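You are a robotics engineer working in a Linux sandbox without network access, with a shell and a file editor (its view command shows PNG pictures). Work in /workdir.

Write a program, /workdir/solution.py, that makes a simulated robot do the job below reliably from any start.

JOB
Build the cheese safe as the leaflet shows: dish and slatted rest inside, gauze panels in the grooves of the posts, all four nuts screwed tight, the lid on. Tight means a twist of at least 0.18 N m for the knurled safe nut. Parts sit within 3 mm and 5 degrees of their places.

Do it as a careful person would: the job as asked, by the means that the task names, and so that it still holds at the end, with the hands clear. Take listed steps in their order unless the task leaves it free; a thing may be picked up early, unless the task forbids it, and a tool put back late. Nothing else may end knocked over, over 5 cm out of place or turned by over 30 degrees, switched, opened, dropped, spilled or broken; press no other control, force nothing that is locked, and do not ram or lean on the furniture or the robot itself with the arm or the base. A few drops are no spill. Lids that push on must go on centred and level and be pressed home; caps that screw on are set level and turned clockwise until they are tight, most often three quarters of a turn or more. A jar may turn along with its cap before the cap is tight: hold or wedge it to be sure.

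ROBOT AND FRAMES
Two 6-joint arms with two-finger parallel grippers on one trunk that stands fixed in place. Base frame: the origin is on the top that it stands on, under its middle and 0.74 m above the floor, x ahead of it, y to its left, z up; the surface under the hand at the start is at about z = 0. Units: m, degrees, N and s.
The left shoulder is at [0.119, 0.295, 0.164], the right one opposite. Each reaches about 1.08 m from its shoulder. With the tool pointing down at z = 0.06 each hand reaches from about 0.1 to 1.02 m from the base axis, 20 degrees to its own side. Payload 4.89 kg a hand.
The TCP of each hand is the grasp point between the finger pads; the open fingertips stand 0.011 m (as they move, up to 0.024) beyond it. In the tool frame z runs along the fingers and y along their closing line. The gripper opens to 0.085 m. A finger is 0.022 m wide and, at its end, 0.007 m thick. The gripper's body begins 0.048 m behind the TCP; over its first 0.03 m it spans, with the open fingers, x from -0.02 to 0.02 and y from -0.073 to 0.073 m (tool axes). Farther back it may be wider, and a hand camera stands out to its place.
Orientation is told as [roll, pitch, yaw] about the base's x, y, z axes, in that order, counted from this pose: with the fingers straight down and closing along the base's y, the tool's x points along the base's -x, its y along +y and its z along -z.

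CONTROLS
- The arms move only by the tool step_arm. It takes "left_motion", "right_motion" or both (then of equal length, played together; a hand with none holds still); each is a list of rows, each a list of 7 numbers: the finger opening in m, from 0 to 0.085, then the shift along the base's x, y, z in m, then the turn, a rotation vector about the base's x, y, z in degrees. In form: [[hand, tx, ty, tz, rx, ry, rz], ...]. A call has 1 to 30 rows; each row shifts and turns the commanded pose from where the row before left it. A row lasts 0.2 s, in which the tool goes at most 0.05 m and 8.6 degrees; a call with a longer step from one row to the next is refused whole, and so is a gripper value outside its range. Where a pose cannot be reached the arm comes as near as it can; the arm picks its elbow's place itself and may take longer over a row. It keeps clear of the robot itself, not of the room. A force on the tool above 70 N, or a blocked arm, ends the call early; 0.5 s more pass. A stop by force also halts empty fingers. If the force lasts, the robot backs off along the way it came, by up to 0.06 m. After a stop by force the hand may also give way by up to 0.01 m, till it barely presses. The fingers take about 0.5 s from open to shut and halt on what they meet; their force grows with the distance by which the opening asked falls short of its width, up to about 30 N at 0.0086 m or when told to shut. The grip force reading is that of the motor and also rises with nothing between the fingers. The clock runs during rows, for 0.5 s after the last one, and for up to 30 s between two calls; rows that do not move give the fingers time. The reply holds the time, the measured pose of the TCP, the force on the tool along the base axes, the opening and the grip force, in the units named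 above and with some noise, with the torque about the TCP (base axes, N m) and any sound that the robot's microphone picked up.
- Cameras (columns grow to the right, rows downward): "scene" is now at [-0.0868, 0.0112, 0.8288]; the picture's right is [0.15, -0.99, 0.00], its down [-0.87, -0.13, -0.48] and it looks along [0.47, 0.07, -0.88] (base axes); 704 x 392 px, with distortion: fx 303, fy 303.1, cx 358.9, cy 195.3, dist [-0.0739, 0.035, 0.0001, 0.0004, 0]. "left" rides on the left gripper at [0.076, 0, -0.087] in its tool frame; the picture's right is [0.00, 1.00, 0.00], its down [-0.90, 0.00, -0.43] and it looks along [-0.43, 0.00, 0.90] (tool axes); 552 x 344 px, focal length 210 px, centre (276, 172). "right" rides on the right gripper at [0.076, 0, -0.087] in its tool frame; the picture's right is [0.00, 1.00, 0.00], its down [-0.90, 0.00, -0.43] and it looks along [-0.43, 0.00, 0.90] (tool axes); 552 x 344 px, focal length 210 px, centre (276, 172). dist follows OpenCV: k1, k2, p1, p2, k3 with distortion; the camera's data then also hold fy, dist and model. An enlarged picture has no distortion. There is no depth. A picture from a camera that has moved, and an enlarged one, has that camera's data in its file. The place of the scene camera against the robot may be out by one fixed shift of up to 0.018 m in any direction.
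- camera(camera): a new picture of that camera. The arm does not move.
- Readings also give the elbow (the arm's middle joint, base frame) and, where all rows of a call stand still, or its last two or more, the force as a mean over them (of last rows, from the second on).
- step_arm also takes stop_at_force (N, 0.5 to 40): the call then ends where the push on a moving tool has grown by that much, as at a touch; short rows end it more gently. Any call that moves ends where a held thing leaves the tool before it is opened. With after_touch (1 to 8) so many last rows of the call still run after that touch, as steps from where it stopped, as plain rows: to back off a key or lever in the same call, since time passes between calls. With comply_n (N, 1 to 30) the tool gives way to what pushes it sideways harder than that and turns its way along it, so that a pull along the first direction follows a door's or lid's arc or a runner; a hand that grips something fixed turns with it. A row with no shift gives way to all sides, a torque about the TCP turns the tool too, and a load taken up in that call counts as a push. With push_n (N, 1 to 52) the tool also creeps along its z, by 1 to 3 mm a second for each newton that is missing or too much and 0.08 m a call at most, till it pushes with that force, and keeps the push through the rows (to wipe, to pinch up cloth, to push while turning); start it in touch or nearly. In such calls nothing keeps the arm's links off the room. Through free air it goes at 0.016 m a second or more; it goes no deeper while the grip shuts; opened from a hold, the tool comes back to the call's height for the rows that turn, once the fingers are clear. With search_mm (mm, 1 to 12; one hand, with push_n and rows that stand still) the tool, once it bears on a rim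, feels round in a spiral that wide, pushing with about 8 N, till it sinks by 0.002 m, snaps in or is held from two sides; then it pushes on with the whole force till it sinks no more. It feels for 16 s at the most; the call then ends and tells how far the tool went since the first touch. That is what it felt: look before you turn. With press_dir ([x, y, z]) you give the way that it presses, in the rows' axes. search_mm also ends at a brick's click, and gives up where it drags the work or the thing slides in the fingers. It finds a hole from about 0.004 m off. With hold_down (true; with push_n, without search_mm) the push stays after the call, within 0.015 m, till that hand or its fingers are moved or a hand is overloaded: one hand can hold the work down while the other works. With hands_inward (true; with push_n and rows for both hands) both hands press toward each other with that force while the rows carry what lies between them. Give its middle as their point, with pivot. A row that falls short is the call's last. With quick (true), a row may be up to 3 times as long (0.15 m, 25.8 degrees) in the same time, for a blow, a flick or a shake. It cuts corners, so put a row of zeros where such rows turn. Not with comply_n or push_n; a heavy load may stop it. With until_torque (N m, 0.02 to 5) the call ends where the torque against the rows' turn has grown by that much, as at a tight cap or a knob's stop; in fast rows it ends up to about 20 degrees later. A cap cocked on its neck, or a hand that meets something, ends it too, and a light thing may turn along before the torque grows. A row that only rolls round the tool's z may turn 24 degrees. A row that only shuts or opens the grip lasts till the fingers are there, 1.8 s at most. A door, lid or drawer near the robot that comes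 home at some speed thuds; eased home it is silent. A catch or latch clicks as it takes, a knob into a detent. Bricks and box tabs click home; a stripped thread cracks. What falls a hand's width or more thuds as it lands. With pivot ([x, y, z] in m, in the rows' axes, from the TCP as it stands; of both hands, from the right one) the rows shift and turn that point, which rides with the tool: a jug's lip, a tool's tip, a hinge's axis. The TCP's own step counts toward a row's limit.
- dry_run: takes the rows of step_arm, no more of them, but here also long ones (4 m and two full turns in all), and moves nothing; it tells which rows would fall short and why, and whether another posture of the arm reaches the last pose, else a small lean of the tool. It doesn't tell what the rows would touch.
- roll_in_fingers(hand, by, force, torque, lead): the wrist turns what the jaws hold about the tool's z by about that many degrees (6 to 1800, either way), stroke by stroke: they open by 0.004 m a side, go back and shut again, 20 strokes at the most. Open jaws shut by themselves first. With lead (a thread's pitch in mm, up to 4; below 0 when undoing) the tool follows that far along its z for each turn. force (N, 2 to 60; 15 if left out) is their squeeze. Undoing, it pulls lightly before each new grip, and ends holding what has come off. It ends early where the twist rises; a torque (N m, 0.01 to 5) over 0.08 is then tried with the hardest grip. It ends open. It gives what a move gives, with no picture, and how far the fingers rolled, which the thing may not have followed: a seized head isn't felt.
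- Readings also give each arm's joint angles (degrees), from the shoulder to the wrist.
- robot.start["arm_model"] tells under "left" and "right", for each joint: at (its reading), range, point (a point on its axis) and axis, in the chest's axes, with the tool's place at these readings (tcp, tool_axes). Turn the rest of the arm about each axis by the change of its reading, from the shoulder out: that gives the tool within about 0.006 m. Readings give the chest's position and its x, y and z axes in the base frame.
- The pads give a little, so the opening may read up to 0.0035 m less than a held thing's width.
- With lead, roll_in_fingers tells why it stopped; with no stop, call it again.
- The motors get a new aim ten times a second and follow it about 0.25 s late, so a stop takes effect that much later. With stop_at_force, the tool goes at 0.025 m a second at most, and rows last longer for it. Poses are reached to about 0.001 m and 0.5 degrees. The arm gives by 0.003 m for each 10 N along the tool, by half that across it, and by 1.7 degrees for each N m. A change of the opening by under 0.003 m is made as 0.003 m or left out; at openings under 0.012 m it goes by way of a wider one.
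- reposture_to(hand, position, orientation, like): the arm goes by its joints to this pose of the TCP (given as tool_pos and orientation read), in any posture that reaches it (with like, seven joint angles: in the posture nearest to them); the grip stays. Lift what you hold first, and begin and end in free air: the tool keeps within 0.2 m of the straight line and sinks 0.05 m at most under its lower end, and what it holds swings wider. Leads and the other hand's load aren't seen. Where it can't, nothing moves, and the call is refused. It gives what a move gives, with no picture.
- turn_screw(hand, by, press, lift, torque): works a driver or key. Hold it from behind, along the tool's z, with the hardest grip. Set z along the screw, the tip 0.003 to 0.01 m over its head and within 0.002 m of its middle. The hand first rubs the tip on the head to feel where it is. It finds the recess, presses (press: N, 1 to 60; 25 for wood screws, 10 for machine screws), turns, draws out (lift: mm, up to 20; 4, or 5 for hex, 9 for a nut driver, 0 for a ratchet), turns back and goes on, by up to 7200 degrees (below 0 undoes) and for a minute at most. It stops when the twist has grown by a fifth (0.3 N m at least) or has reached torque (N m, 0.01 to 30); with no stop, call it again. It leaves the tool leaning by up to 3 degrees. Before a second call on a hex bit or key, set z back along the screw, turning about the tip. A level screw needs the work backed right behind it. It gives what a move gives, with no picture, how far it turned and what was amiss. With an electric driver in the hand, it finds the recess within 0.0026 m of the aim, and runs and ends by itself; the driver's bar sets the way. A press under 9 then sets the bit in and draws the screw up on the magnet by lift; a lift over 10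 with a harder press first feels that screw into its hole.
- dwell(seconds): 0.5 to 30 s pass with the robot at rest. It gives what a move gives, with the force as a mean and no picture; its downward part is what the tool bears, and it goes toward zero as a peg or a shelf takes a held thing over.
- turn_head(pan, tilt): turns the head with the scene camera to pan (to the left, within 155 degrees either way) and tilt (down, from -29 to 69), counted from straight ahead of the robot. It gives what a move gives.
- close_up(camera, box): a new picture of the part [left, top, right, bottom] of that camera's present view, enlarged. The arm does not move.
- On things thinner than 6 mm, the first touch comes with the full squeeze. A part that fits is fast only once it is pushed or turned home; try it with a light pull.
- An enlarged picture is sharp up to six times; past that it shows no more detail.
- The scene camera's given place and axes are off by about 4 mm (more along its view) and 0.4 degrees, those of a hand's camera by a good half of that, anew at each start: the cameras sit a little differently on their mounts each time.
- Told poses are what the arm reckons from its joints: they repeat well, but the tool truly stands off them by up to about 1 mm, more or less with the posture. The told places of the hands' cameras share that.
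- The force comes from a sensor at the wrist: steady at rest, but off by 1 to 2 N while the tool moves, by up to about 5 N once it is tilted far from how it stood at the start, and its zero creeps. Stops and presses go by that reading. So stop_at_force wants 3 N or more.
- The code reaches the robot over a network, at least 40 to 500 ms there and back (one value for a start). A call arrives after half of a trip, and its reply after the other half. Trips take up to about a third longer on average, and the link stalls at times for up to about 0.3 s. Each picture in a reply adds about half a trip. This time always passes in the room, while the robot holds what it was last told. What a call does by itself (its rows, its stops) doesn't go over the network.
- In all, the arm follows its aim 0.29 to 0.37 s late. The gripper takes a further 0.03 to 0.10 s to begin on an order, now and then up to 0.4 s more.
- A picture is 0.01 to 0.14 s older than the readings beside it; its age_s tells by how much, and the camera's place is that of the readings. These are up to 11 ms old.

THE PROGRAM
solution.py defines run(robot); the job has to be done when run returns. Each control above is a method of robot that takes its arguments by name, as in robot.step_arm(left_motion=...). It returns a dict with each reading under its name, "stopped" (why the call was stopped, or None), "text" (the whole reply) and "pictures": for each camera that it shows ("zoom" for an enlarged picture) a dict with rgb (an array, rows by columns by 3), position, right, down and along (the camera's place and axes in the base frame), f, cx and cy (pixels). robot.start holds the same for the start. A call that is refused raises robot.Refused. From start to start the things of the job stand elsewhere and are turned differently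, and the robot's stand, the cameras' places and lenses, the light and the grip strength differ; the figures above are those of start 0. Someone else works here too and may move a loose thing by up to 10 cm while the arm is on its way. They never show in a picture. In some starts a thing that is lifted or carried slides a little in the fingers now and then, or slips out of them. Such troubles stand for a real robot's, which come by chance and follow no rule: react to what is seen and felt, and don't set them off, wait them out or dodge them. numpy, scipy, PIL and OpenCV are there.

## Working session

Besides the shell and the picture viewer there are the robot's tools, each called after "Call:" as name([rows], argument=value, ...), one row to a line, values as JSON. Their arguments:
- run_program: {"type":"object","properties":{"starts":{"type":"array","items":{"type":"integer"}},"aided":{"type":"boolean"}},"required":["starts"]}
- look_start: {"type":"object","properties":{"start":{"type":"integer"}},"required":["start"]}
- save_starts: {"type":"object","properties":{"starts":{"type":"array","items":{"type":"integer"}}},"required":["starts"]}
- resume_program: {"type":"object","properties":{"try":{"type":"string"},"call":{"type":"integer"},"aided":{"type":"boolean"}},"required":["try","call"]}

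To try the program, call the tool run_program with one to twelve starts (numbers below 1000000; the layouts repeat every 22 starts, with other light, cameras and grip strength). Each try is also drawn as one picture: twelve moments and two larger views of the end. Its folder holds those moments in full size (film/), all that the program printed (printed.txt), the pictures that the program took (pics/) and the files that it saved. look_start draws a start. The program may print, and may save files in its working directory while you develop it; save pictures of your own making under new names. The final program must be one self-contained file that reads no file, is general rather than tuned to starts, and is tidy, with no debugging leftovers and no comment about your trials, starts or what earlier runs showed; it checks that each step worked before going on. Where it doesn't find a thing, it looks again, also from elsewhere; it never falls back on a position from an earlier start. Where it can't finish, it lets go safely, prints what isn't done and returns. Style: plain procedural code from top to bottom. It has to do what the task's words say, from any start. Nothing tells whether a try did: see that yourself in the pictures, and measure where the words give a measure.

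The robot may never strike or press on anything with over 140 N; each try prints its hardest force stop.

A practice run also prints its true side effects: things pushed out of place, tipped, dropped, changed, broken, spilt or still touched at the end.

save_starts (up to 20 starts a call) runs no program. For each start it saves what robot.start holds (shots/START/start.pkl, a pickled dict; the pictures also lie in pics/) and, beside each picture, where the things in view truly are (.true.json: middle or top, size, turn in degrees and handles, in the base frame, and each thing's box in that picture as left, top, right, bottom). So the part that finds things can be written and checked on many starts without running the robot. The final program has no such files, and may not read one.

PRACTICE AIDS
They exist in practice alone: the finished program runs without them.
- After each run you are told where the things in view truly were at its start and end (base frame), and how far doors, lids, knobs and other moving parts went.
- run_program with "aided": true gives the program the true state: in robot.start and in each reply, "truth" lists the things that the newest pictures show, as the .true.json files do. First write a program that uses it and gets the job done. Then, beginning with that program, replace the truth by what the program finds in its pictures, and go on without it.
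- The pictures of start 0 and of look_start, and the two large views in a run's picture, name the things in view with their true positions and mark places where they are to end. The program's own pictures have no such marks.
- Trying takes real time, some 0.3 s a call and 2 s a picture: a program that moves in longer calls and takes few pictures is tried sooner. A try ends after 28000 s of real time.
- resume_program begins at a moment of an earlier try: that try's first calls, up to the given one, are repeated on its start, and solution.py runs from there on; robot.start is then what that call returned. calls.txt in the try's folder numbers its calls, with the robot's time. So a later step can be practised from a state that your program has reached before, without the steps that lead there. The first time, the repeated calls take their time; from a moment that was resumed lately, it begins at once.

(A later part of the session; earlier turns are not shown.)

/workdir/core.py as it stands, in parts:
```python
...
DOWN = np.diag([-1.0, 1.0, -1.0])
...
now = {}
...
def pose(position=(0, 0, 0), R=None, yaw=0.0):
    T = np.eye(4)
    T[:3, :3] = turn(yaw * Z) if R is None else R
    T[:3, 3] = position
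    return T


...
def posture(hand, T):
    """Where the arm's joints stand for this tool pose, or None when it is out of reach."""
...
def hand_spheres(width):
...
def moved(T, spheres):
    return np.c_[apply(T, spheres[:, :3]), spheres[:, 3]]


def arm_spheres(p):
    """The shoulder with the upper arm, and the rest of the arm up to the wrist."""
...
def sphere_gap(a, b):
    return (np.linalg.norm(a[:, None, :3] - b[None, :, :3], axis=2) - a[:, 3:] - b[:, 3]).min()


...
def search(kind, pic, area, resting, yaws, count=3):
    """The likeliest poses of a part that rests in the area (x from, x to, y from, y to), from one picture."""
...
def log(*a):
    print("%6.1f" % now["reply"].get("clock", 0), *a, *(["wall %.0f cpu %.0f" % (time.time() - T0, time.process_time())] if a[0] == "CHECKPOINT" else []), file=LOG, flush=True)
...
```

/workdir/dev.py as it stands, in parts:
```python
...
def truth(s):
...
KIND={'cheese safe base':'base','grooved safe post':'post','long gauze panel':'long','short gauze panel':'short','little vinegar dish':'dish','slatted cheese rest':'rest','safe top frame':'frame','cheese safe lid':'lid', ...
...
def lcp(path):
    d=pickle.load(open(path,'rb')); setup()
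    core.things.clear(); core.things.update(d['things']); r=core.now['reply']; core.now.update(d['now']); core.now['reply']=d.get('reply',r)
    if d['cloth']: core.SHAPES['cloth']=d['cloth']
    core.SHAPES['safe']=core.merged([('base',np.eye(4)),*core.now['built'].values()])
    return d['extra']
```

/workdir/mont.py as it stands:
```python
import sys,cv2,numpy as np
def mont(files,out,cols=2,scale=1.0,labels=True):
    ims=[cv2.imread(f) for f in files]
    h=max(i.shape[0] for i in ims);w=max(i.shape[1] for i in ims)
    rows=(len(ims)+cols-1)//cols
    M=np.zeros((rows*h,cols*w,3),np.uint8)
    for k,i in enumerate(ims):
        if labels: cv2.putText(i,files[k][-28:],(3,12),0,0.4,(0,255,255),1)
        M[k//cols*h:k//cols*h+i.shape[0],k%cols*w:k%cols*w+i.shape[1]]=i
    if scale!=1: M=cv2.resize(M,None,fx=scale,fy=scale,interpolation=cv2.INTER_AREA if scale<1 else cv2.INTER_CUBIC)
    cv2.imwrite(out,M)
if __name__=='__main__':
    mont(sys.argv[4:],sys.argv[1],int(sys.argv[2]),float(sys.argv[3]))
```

```bash
cd /workdir && cat > t1.py <<'E'
from dev import *
import core,re
from core import *
for s,cp in ((121,None),(127,None)):
    f=sorted(glob.glob(f'runs/018_start{s}/cp_*.pkl'))[0]
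    lcp(f); print(now['foot'])
    for l in open(f'runs/018_start{s}/log.txt'):
        if 'at grasp post' in l:
            v=[float(x) for x in re.search(r'tool \[(.*?)\]',l).group(1).replace('|','').split()]
            T=pose(np.array(v[:3])/1e3,Rotation.from_euler('xyz',v[3:],degrees=True).as_matrix()@DOWN)
            p=posture('left',T); up,lo=arm_spheres(p); end=moved(T,hand_spheres(0.04))
            d=np.linalg.norm(end[:, None, :3] - up[None, :, :3], axis=2) - end[:, 3:] - up[:, 3]
            i,j=np.unravel_index(d.argmin(),d.shape)
            print(l[:60].strip(),v,'gap %.4f'%d.min(),hand_spheres(0.04)[i].round(3),j,'low %.3f'%sphere_gap(lo[8:],up))
E
python3 t1.py
```

```text
{'left': array([0.0603, 0.4199, 0.    ]), 'right': array([ 0.0603, -0.4201,  0.    ])}
204.0 at grasp post 4 [0.3 -0.1 -1.6 | -0.0 0.1 -0.2] tool [223.6, 286.3, 125.8, 0.0, -0.9, -0.2] gap 0.0185 [ 0.08   0.    -0.1    0.021] 5 low 0.058
257.9 at grasp post 5 [-0.4 -0.7 -9.2 | 0.1 0.1 0.0] tool [ [225.4, 353.2, 132.9, -0.2, -1.0, -179.9] gap 0.0240 [-0.005  0.044 -0.042  0.013] 6 low 0.058
305.8 at grasp post 6 [0.3 0.0 0.3 | 0.1 -0.3 -0.0] tool [2 [224.7, 412.7, 125.5, -0.2, -17.5, 89.7] gap 0.0177 [ 0.005  0.056 -0.068  0.013] 3 low 0.054
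358.3 at grasp post 7 [-0.6 0.4 -0.3 | 0.3 -0.2 -0.1] tool [233.4, 484.8, 125.3, -0.2, 27.9, 0.1] gap 0.0826 [ 0.005 -0.038 -0.03   0.013] 4 low 0.067
{'left': array([0.06, 0.42, 0.  ]), 'right': array([ 0.06, -0.42,  0.  ])}
206.0 at grasp post 4 [0.4 -0.4 0.3 | -0.0 -0.0 0.1] tool [ [223.8, 235.4, 124.2, 0.0, -1.1, -0.5] gap 0.0588 [ 0.08   0.    -0.1    0.021] 6 low 0.060
264.4 at grasp post 5 [-0.2 0.1 -8.2 | -0.1 0.1 0.1] tool [ [225.0, 302.1, 131.7, 0.1, -1.0, -90.2] gap 0.0240 [-0.005 -0.056 -0.068  0.013] 5 low 0.058
343.0 at grasp post 6 [0.1 0.1 -0.2 | -0.2 0.0 -0.3] tool [ [224.7, 362.6, 125.6, 0.1, -17.0, 89.8] gap 0.0340 [ 0.005  0.056 -0.068  0.013] 3 low 0.057
394.5 at grasp post 7 [-0.5 -0.2 -1.7 | -0.1 0.2 -0.2] tool [225.1, 429.2, 126.4, 0.1, -16.6, 89.8] gap 0.0169 [ 0.005  0.056 -0.068  0.013] 3 low 0.054
```

```bash
cd /workdir && grep -r -h -i "dry\|would fall\|reach" runs/00*/printed.txt runs/0*/log.txt | cut -c1-600 | sort | uniq | head -12; grep -l dry_run runs/*/solution.py
```

```text
 348.6 {'stopped': None, 'text': "left hand would fall short: row 2 (row 2: the arm would meet the robot's body; short by 0.034 m and 0.0 degrees; no clear posture reaches the last pose from here; it does with the tool turned by [11.0, 11.0, 0.0] degrees about the base axes)", 'left hand would fall short': "row 2 (row 2: the arm would meet the robot's body; short by 0.034 m and 0.0 degrees; no clear posture reaches the last pose from here; it does with the tool turned by [11.0, 11.0, 0.0] degrees about the base axes)", 'pictures': {}}
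left hand out of reach, approached as far as the arm can: row 10 (row 10: the arm would meet the robot's body; short by 0.003 m and 0.0 degrees)
left hand out of reach, approached as far as the arm can: row 11 (row 11: the arm would meet the robot's body; short by 0.003 m and 0.0 degrees)
runs/016_start121/solution.py
```

```bash
cd /workdir && python3 - <<'E'
from dev import *
import core
from core import *
for s in range(22):
    T=truth(s)
    b=T['safe top frame'][0]['centre']; tray=np.array([b[0]-.056,b[1]])
    print(s,'tray',tray.round(3),' nuts',[(round(t['centre'][0],3),round(t['centre'][1],3),round(t['centre'][2],3),t['tilt']) for t in T.get('knurled safe nut',[])], 'rest',[(t['centre'],t['yaw'],t['tilt']) for t in T.get('slatted cheese rest',[])][:1],'dish',[(t['centre'],t['tilt']) for t in T.get('little vinegar dish',[])][:1])
print({k:v[0] for k,v in truth(0).items()})
E
```

```text
0 tray [ 0.33  -0.285]  nuts [(0.149, -0.229, 0.009, 0), (0.205, -0.401, 0.017, 0), (0.271, -0.347, 0.017, 0), (0.271, -0.399, 0.017, 0)] rest [([0.567, 0.452, 0.03], -89.0, 0)] dish [([0.581, 0.27, 0.015], 17)]
1 tray [ 0.33  -0.285]  nuts [(0.215, -0.399, 0.017, 0), (0.271, -0.347, 0.017, 0), (0.26, -0.416, 0.017, 0), (0.096, -0.29, 0.009, 0)] rest [([0.602, 0.5, 0.026], 86.0, 3)] dish [([0.551, 0.24, 0.014], 14)]
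2 tray [ 0.33  -0.185]  nuts [(0.146, -0.157, 0.009, 0), (0.215, -0.299, 0.017, 0), (0.271, -0.247, 0.017, 0), (0.255, -0.331, 0.012, 50)] rest [([0.576, 0.61, 0.022], 140.0, 0)] dish [([0.562, 0.373, 0.018], 0)]
3 tray [ 0.38  -0.285]  nuts [(0.265, -0.399, 0.017, 0), (0.321, -0.347, 0.017, 0), (0.321, -0.399, 0.017, 0), (0.099, -0.274, 0.009, 0)] rest [([0.65, 0.484, 0.026], -117.0, 3)] dish [([0.635, 0.269, 0.018], 0)]
4 tray [ 0.38  -0.235]  nuts [(0.265, -0.349, 0.017, 0), (0.419, -0.089, 0.01, 8), (0.309, -0.379, 0.012, 50)] rest [([0.632, 0.477, 0.03], 117.0, 0)] dish [([0.618, 0.343, 0.018], 0)]
5 tray [ 0.38  -0.335]  nuts [(0.21, -0.43, 0.009, 0), (0.277, -0.421, 0.017, 0), (0.321, -0.397, 0.017, 0)] rest [([0.626, 0.422, 0.03], 100.0, 0)] dish [([0.636, 0.251, 0.018], 0)]
6 tray [ 0.33  -0.285]  nuts [(0.089, -0.274, 0.009, 0), (0.176, -0.392, 0.009, 0), (0.271, -0.347, 0.017, 0), (0.271, -0.399, 0.017, 0)] rest [([0.595, 0.425, 0.03], 93.0, 0)] dish [([0.542, 0.299, 0.018], 0)]
7 tray [ 0.38  -0.235]  nuts [(0.246, -0.356, 0.017, 0), (0.321, -0.297, 0.017, 0), (0.321, -0.349, 0.017, 0)] rest [([0.622, 0.446, 0.03], 93.0, 0)] dish [([0.607, 0.298, 0.018], 0)]
8 tray [ 0.38  -0.285]  nuts [(0.064, -0.219, 0.009, 0), (0.241, -0.394, 0.017, 0), (0.321, -0.347, 0.017, 0), (0.321, -0.399, 0.017, 0)] rest [([0.624, 0.4, 0.03], 106.0, 0)] dish [([0.581, 0.27, 0.018], 0)]
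9 tray [ 0.38  -0.335]  nuts [(0.23, -0.46, 0.01, 8), (0.321, -0.397, 0.017, 0), (0.321, -0.449, 0.017, 0)] rest [([0.617, 0.424, 0.026], -65.0, 3)] dish [([0.644, 0.26, 0.018], 0)]
10 tray [ 0.38  -0.185]  nuts [(0.15, -0.145, 0.009, 0), (0.244, -0.313, 0.017, 0), (0.313, -0.253, 0.017, 0)] rest [([0.638, 0.572, 0.026], 64.0, 3)] dish [([0.596, 0.342, 0.014], 16)]
11 tray [ 0.33  -0.285]  nuts [(0.401, -0.136, 0.009, 0), (0.271, -0.347, 0.017, 0), (0.271, -0.399, 0.017, 0)] rest [([0.571, 0.403, 0.03], 100.0, 0)] dish [([0.606, 0.246, 0.014], 15)]
12 tray [ 0.33  -0.235]  nuts [(0.225, -0.342, 0.017, 0), (0.271, -0.297, 0.017, 0), (0.271, -0.349, 0.017, 0)] rest [([0.554, 0.484, 0.03], -92.0, 0)] dish [([0.6, 0.366, 0.018], 0)]
13 tray [ 0.33  -0.185]  nuts [(0.197, -0.255, 0.017, 0), (0.215, -0.299, 0.017, 0), (0.256, -0.248, 0.017, 0), (0.271, -0.299, 0.017, 0)] rest [([0.601, 0.56, 0.027], 107.0, 7)] dish [([0.566, 0.367, 0.018], 0)]
14 tray [ 0.33  -0.185]  nuts [(0.079, -0.22, 0.009, 0), (0.204, -0.335, 0.013, 90), (0.37, -0.34, 0.013, 90), (0.271, -0.299, 0.017, 0)] rest [([0.563, 0.453, 0.03], 91.0, 0)] dish [([0.595, 0.341, 0.018], 0)]
15 tray [ 0.38  -0.385]  nuts [(0.39, -0.236, 0.009, 0), (0.321, -0.499, 0.017, 0), (0.16, -0.379, 0.009, 0), (0.275, -0.491, 0.017, 0)] rest [([0.627, 0.386, 0.026], -31.0, 3)] dish [([0.563, 0.163, 0.018], 0)]
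16 tray [ 0.38  -0.335]  nuts [(0.234, -0.479, 0.01, 8), (0.321, -0.397, 0.017, 0), (0.321, -0.449, 0.017, 0), (0.149, -0.321, 0.009, 0)] rest [([0.627, 0.381, 0.03], -98.0, 0)] dish [([0.624, 0.193, 0.014], 14)]
17 tray [ 0.33  -0.335]  nuts [(0.09, -0.298, 0.009, 0), (0.271, -0.397, 0.017, 0), (0.261, -0.446, 0.017, 0)] rest [([0.591, 0.423, 0.026], -103.0, 3)] dish [([0.608, 0.222, 0.018], 0)]
18 tray [ 0.38  -0.235]  nuts [(0.162, -0.219, 0.009, 0), (0.259, -0.361, 0.017, 0), (0.44, -0.09, 0.01, 8)] rest [([0.622, 0.565, 0.026], 17.0, 3)] dish [([0.617, 0.346, 0.018], 0)]
19 tray [ 0.33  -0.385]  nuts [(0.191, -0.494, 0.017, 0), (0.271, -0.447, 0.017, 0), (0.271, -0.499, 0.017, 0)] rest [([0.577, 0.284, 0.03], 83.0, 0)] dish [([0.583, 0.165, 0.018], 0)]
20 tray [ 0.33  -0.285]  nuts [(0.134, -0.22, 0.009, 0), (0.215, -0.399, 0.017, 0), (0.271, -0.347, 0.017, 0)] rest [([0.587, 0.422, 0.026], 89.0, 3)] dish [([0.61, 0.303, 0.018], 0)]
21 tray [ 0.28  -0.335]  nuts [(0.179, -0.465, 0.017, 0), (0.221, -0.397, 0.017, 0), (0.221, -0.449, 0.017, 0)] rest [([0.543, 0.373, 0.03], -74.0, 0)] dish [([0.555, 0.202, 0.017], 25)]
{'cheese safe base': {'name': 'cheese safe base', 'centre': [0.189, 0.101, 0.08], 'size': [0.23, 0.164, 0.159], 'yaw': -86.0, 'tilt': 0, 'foot_top_z': [0.0, 0.159], 'box': [292, 194, 384, 277]}, 'grooved safe post': {'name': 'grooved safe post', 'centre': [0.225, 0.352, 0.066], 'size': [0.024, 0.024, 0.116], 'yaw': 90.0, 'tilt': 0, 'foot_top_z': [0.008, 0.124], 'box': [242, 196, 258, 206]}, 'long gauze panel': {'name': 'long gauze panel', 'centre': [0.375, 0.385, 0.063], 'size': [0.175, 0.006, 0.109], 'yaw': -90.0, 'tilt': 0, 'foot_top_z': [0.008, 0.117], 'box': [225, 150, 290, 179]}, 'short gauze panel': {'name': 'short gauze panel', 'centre': [0.305, 0.454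, 0.063], 'size': [0.109, 0.006, 0.109], 'yaw': -90.0, 'tilt': 0, 'foot_top_z': [0.008, 0.117], 'box': [217, 169, 252, 194]}, 'little vinegar dish': {'name': 'little vinegar dish', 'centre': [0.581, 0.27, 0.015], 'size': [0.042, 0.042, 0.019], 'yaw': -147.0, 'tilt': 17, 'foot_top_z': [-0.003, 0.032], 'box': [306, 122, 320, 134]}, 'slatted cheese rest': {'name': 'slatted cheese rest', 'centre': [0.567, 0.452, 0.03], 'size': [0.156, 0.09, 0.044], 'yaw': -89.0, 'tilt': 0, 'foot_top_z': [0.008, 0.052], 'box': [232, 106, 285, 138]}, 'safe top frame': {'name': 'safe top frame', 'centre': [0.386, -0.285, 0.024], 'size': [0.226, 0.16, 0.012], 'yaw': -90.0, 'tilt': 0, 'foot_top_z': [0.018, 0.03], 'box': [441, 170, 521, 229]}, 'cheese safe lid': {'name': 'cheese safe lid', 'centre': [0.242, -0.233, 0.03], 'size': [0.162, 0.102, 0.044], 'yaw': -90.0, 'tilt': 0, 'foot_top_z': [0.008, 0.052], 'box': [432, 220, 492, 264]}, 'knurled safe nut': {'name': 'knurled safe nut', 'centre': [0.149, -0.229, 0.009], 'size': [0.027, 0.027, 0.017], 'yaw': 124.0, 'tilt': 0, 'foot_top_z': [0.0, 0.017], 'box': [455, 269, 466, 280]}, 'safe shelf board': {'name': 'safe shelf board', 'centre': [0.568, 0.41, 0.004], 'size': [0.26, 0.11, 0.008], 'yaw': -89.0, 'tilt': 0, 'foot_top_z': [0.0, 0.008], 'box': [235, 113, 313, 146]}}
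```

```bash
cd /workdir && python3 - <<'E'
from dev import *
for s in range(22):
    T=truth(s)
    b=T['safe top frame'][0]['centre']; rack=np.array([b[0]-.056,b[1]+.67])
    print(s,[(k,(np.array(v[0]['centre'][:2])-rack).round(3),v[0]['yaw']) for k,v in T.items() if k not in KIND],end=' ')
    print()
E
python3 mont.py v/a.png 2 1 runs/018_start124/pics/27[0-9]_zoom.png runs/018_start124/pics/25[0-9]_zoom.png runs/018_start124/film/11_556s.png; ls runs/018_start124/pics | head -30 | tr '\n' ' '
```

```text
0 [('safe shelf board', array([0.238, 0.025]), -89.0)] 
1 [('safe shelf board', array([ 0.21, -0.  ]), -90.0)] 
2 [('cheese safe leaflet', array([ 0.251, -0.752]), -89.0)] 
3 [] 
4 [] 
5 [] 
6 [] 
7 [('cheese safe leaflet', array([ 0.254, -0.76 ]), -90.0)] 
8 [] 
9 [] 
10 [] 
11 [('cheese safe leaflet', array([ 0.247, -0.745]), -90.0)] 
12 [] 
13 [('safe shelf board', array([ 0.21, -0.  ]), -90.0)] 
14 [('cheese safe leaflet', array([ 0.247, -0.745]), -90.0), ('safe shelf board', array([ 0.229, -0.028]), -91.0), ('safe panel board', array([ 0., -0.]), -90.0)] 
15 [('cheese safe leaflet', array([ 0.249, -0.718]), -89.0)] 
16 [] 
000_left.json 000_left.png 000_right.json 000_right.png 000_scene.json 000_scene.png 005_right.json 005_right.png 006_zoom.json 006_zoom.png 007_zoom.json 007_zoom.png 008_zoom.json 008_zoom.png 010_left.json 010_left.png 011_zoom.json 011_zoom.png 012_zoom.json 012_zoom.png 014_zoom.json 014_zoom.png 018_zoom.json 018_zoom.png 022_zoom.json 022_zoom.png 025_zoom.json 025_zoom.png 034_zoom.json 034_zoom.png Traceback (most recent call last):
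  File "<stdin>", line 5, in <module>
KeyError: 'yaw'
```

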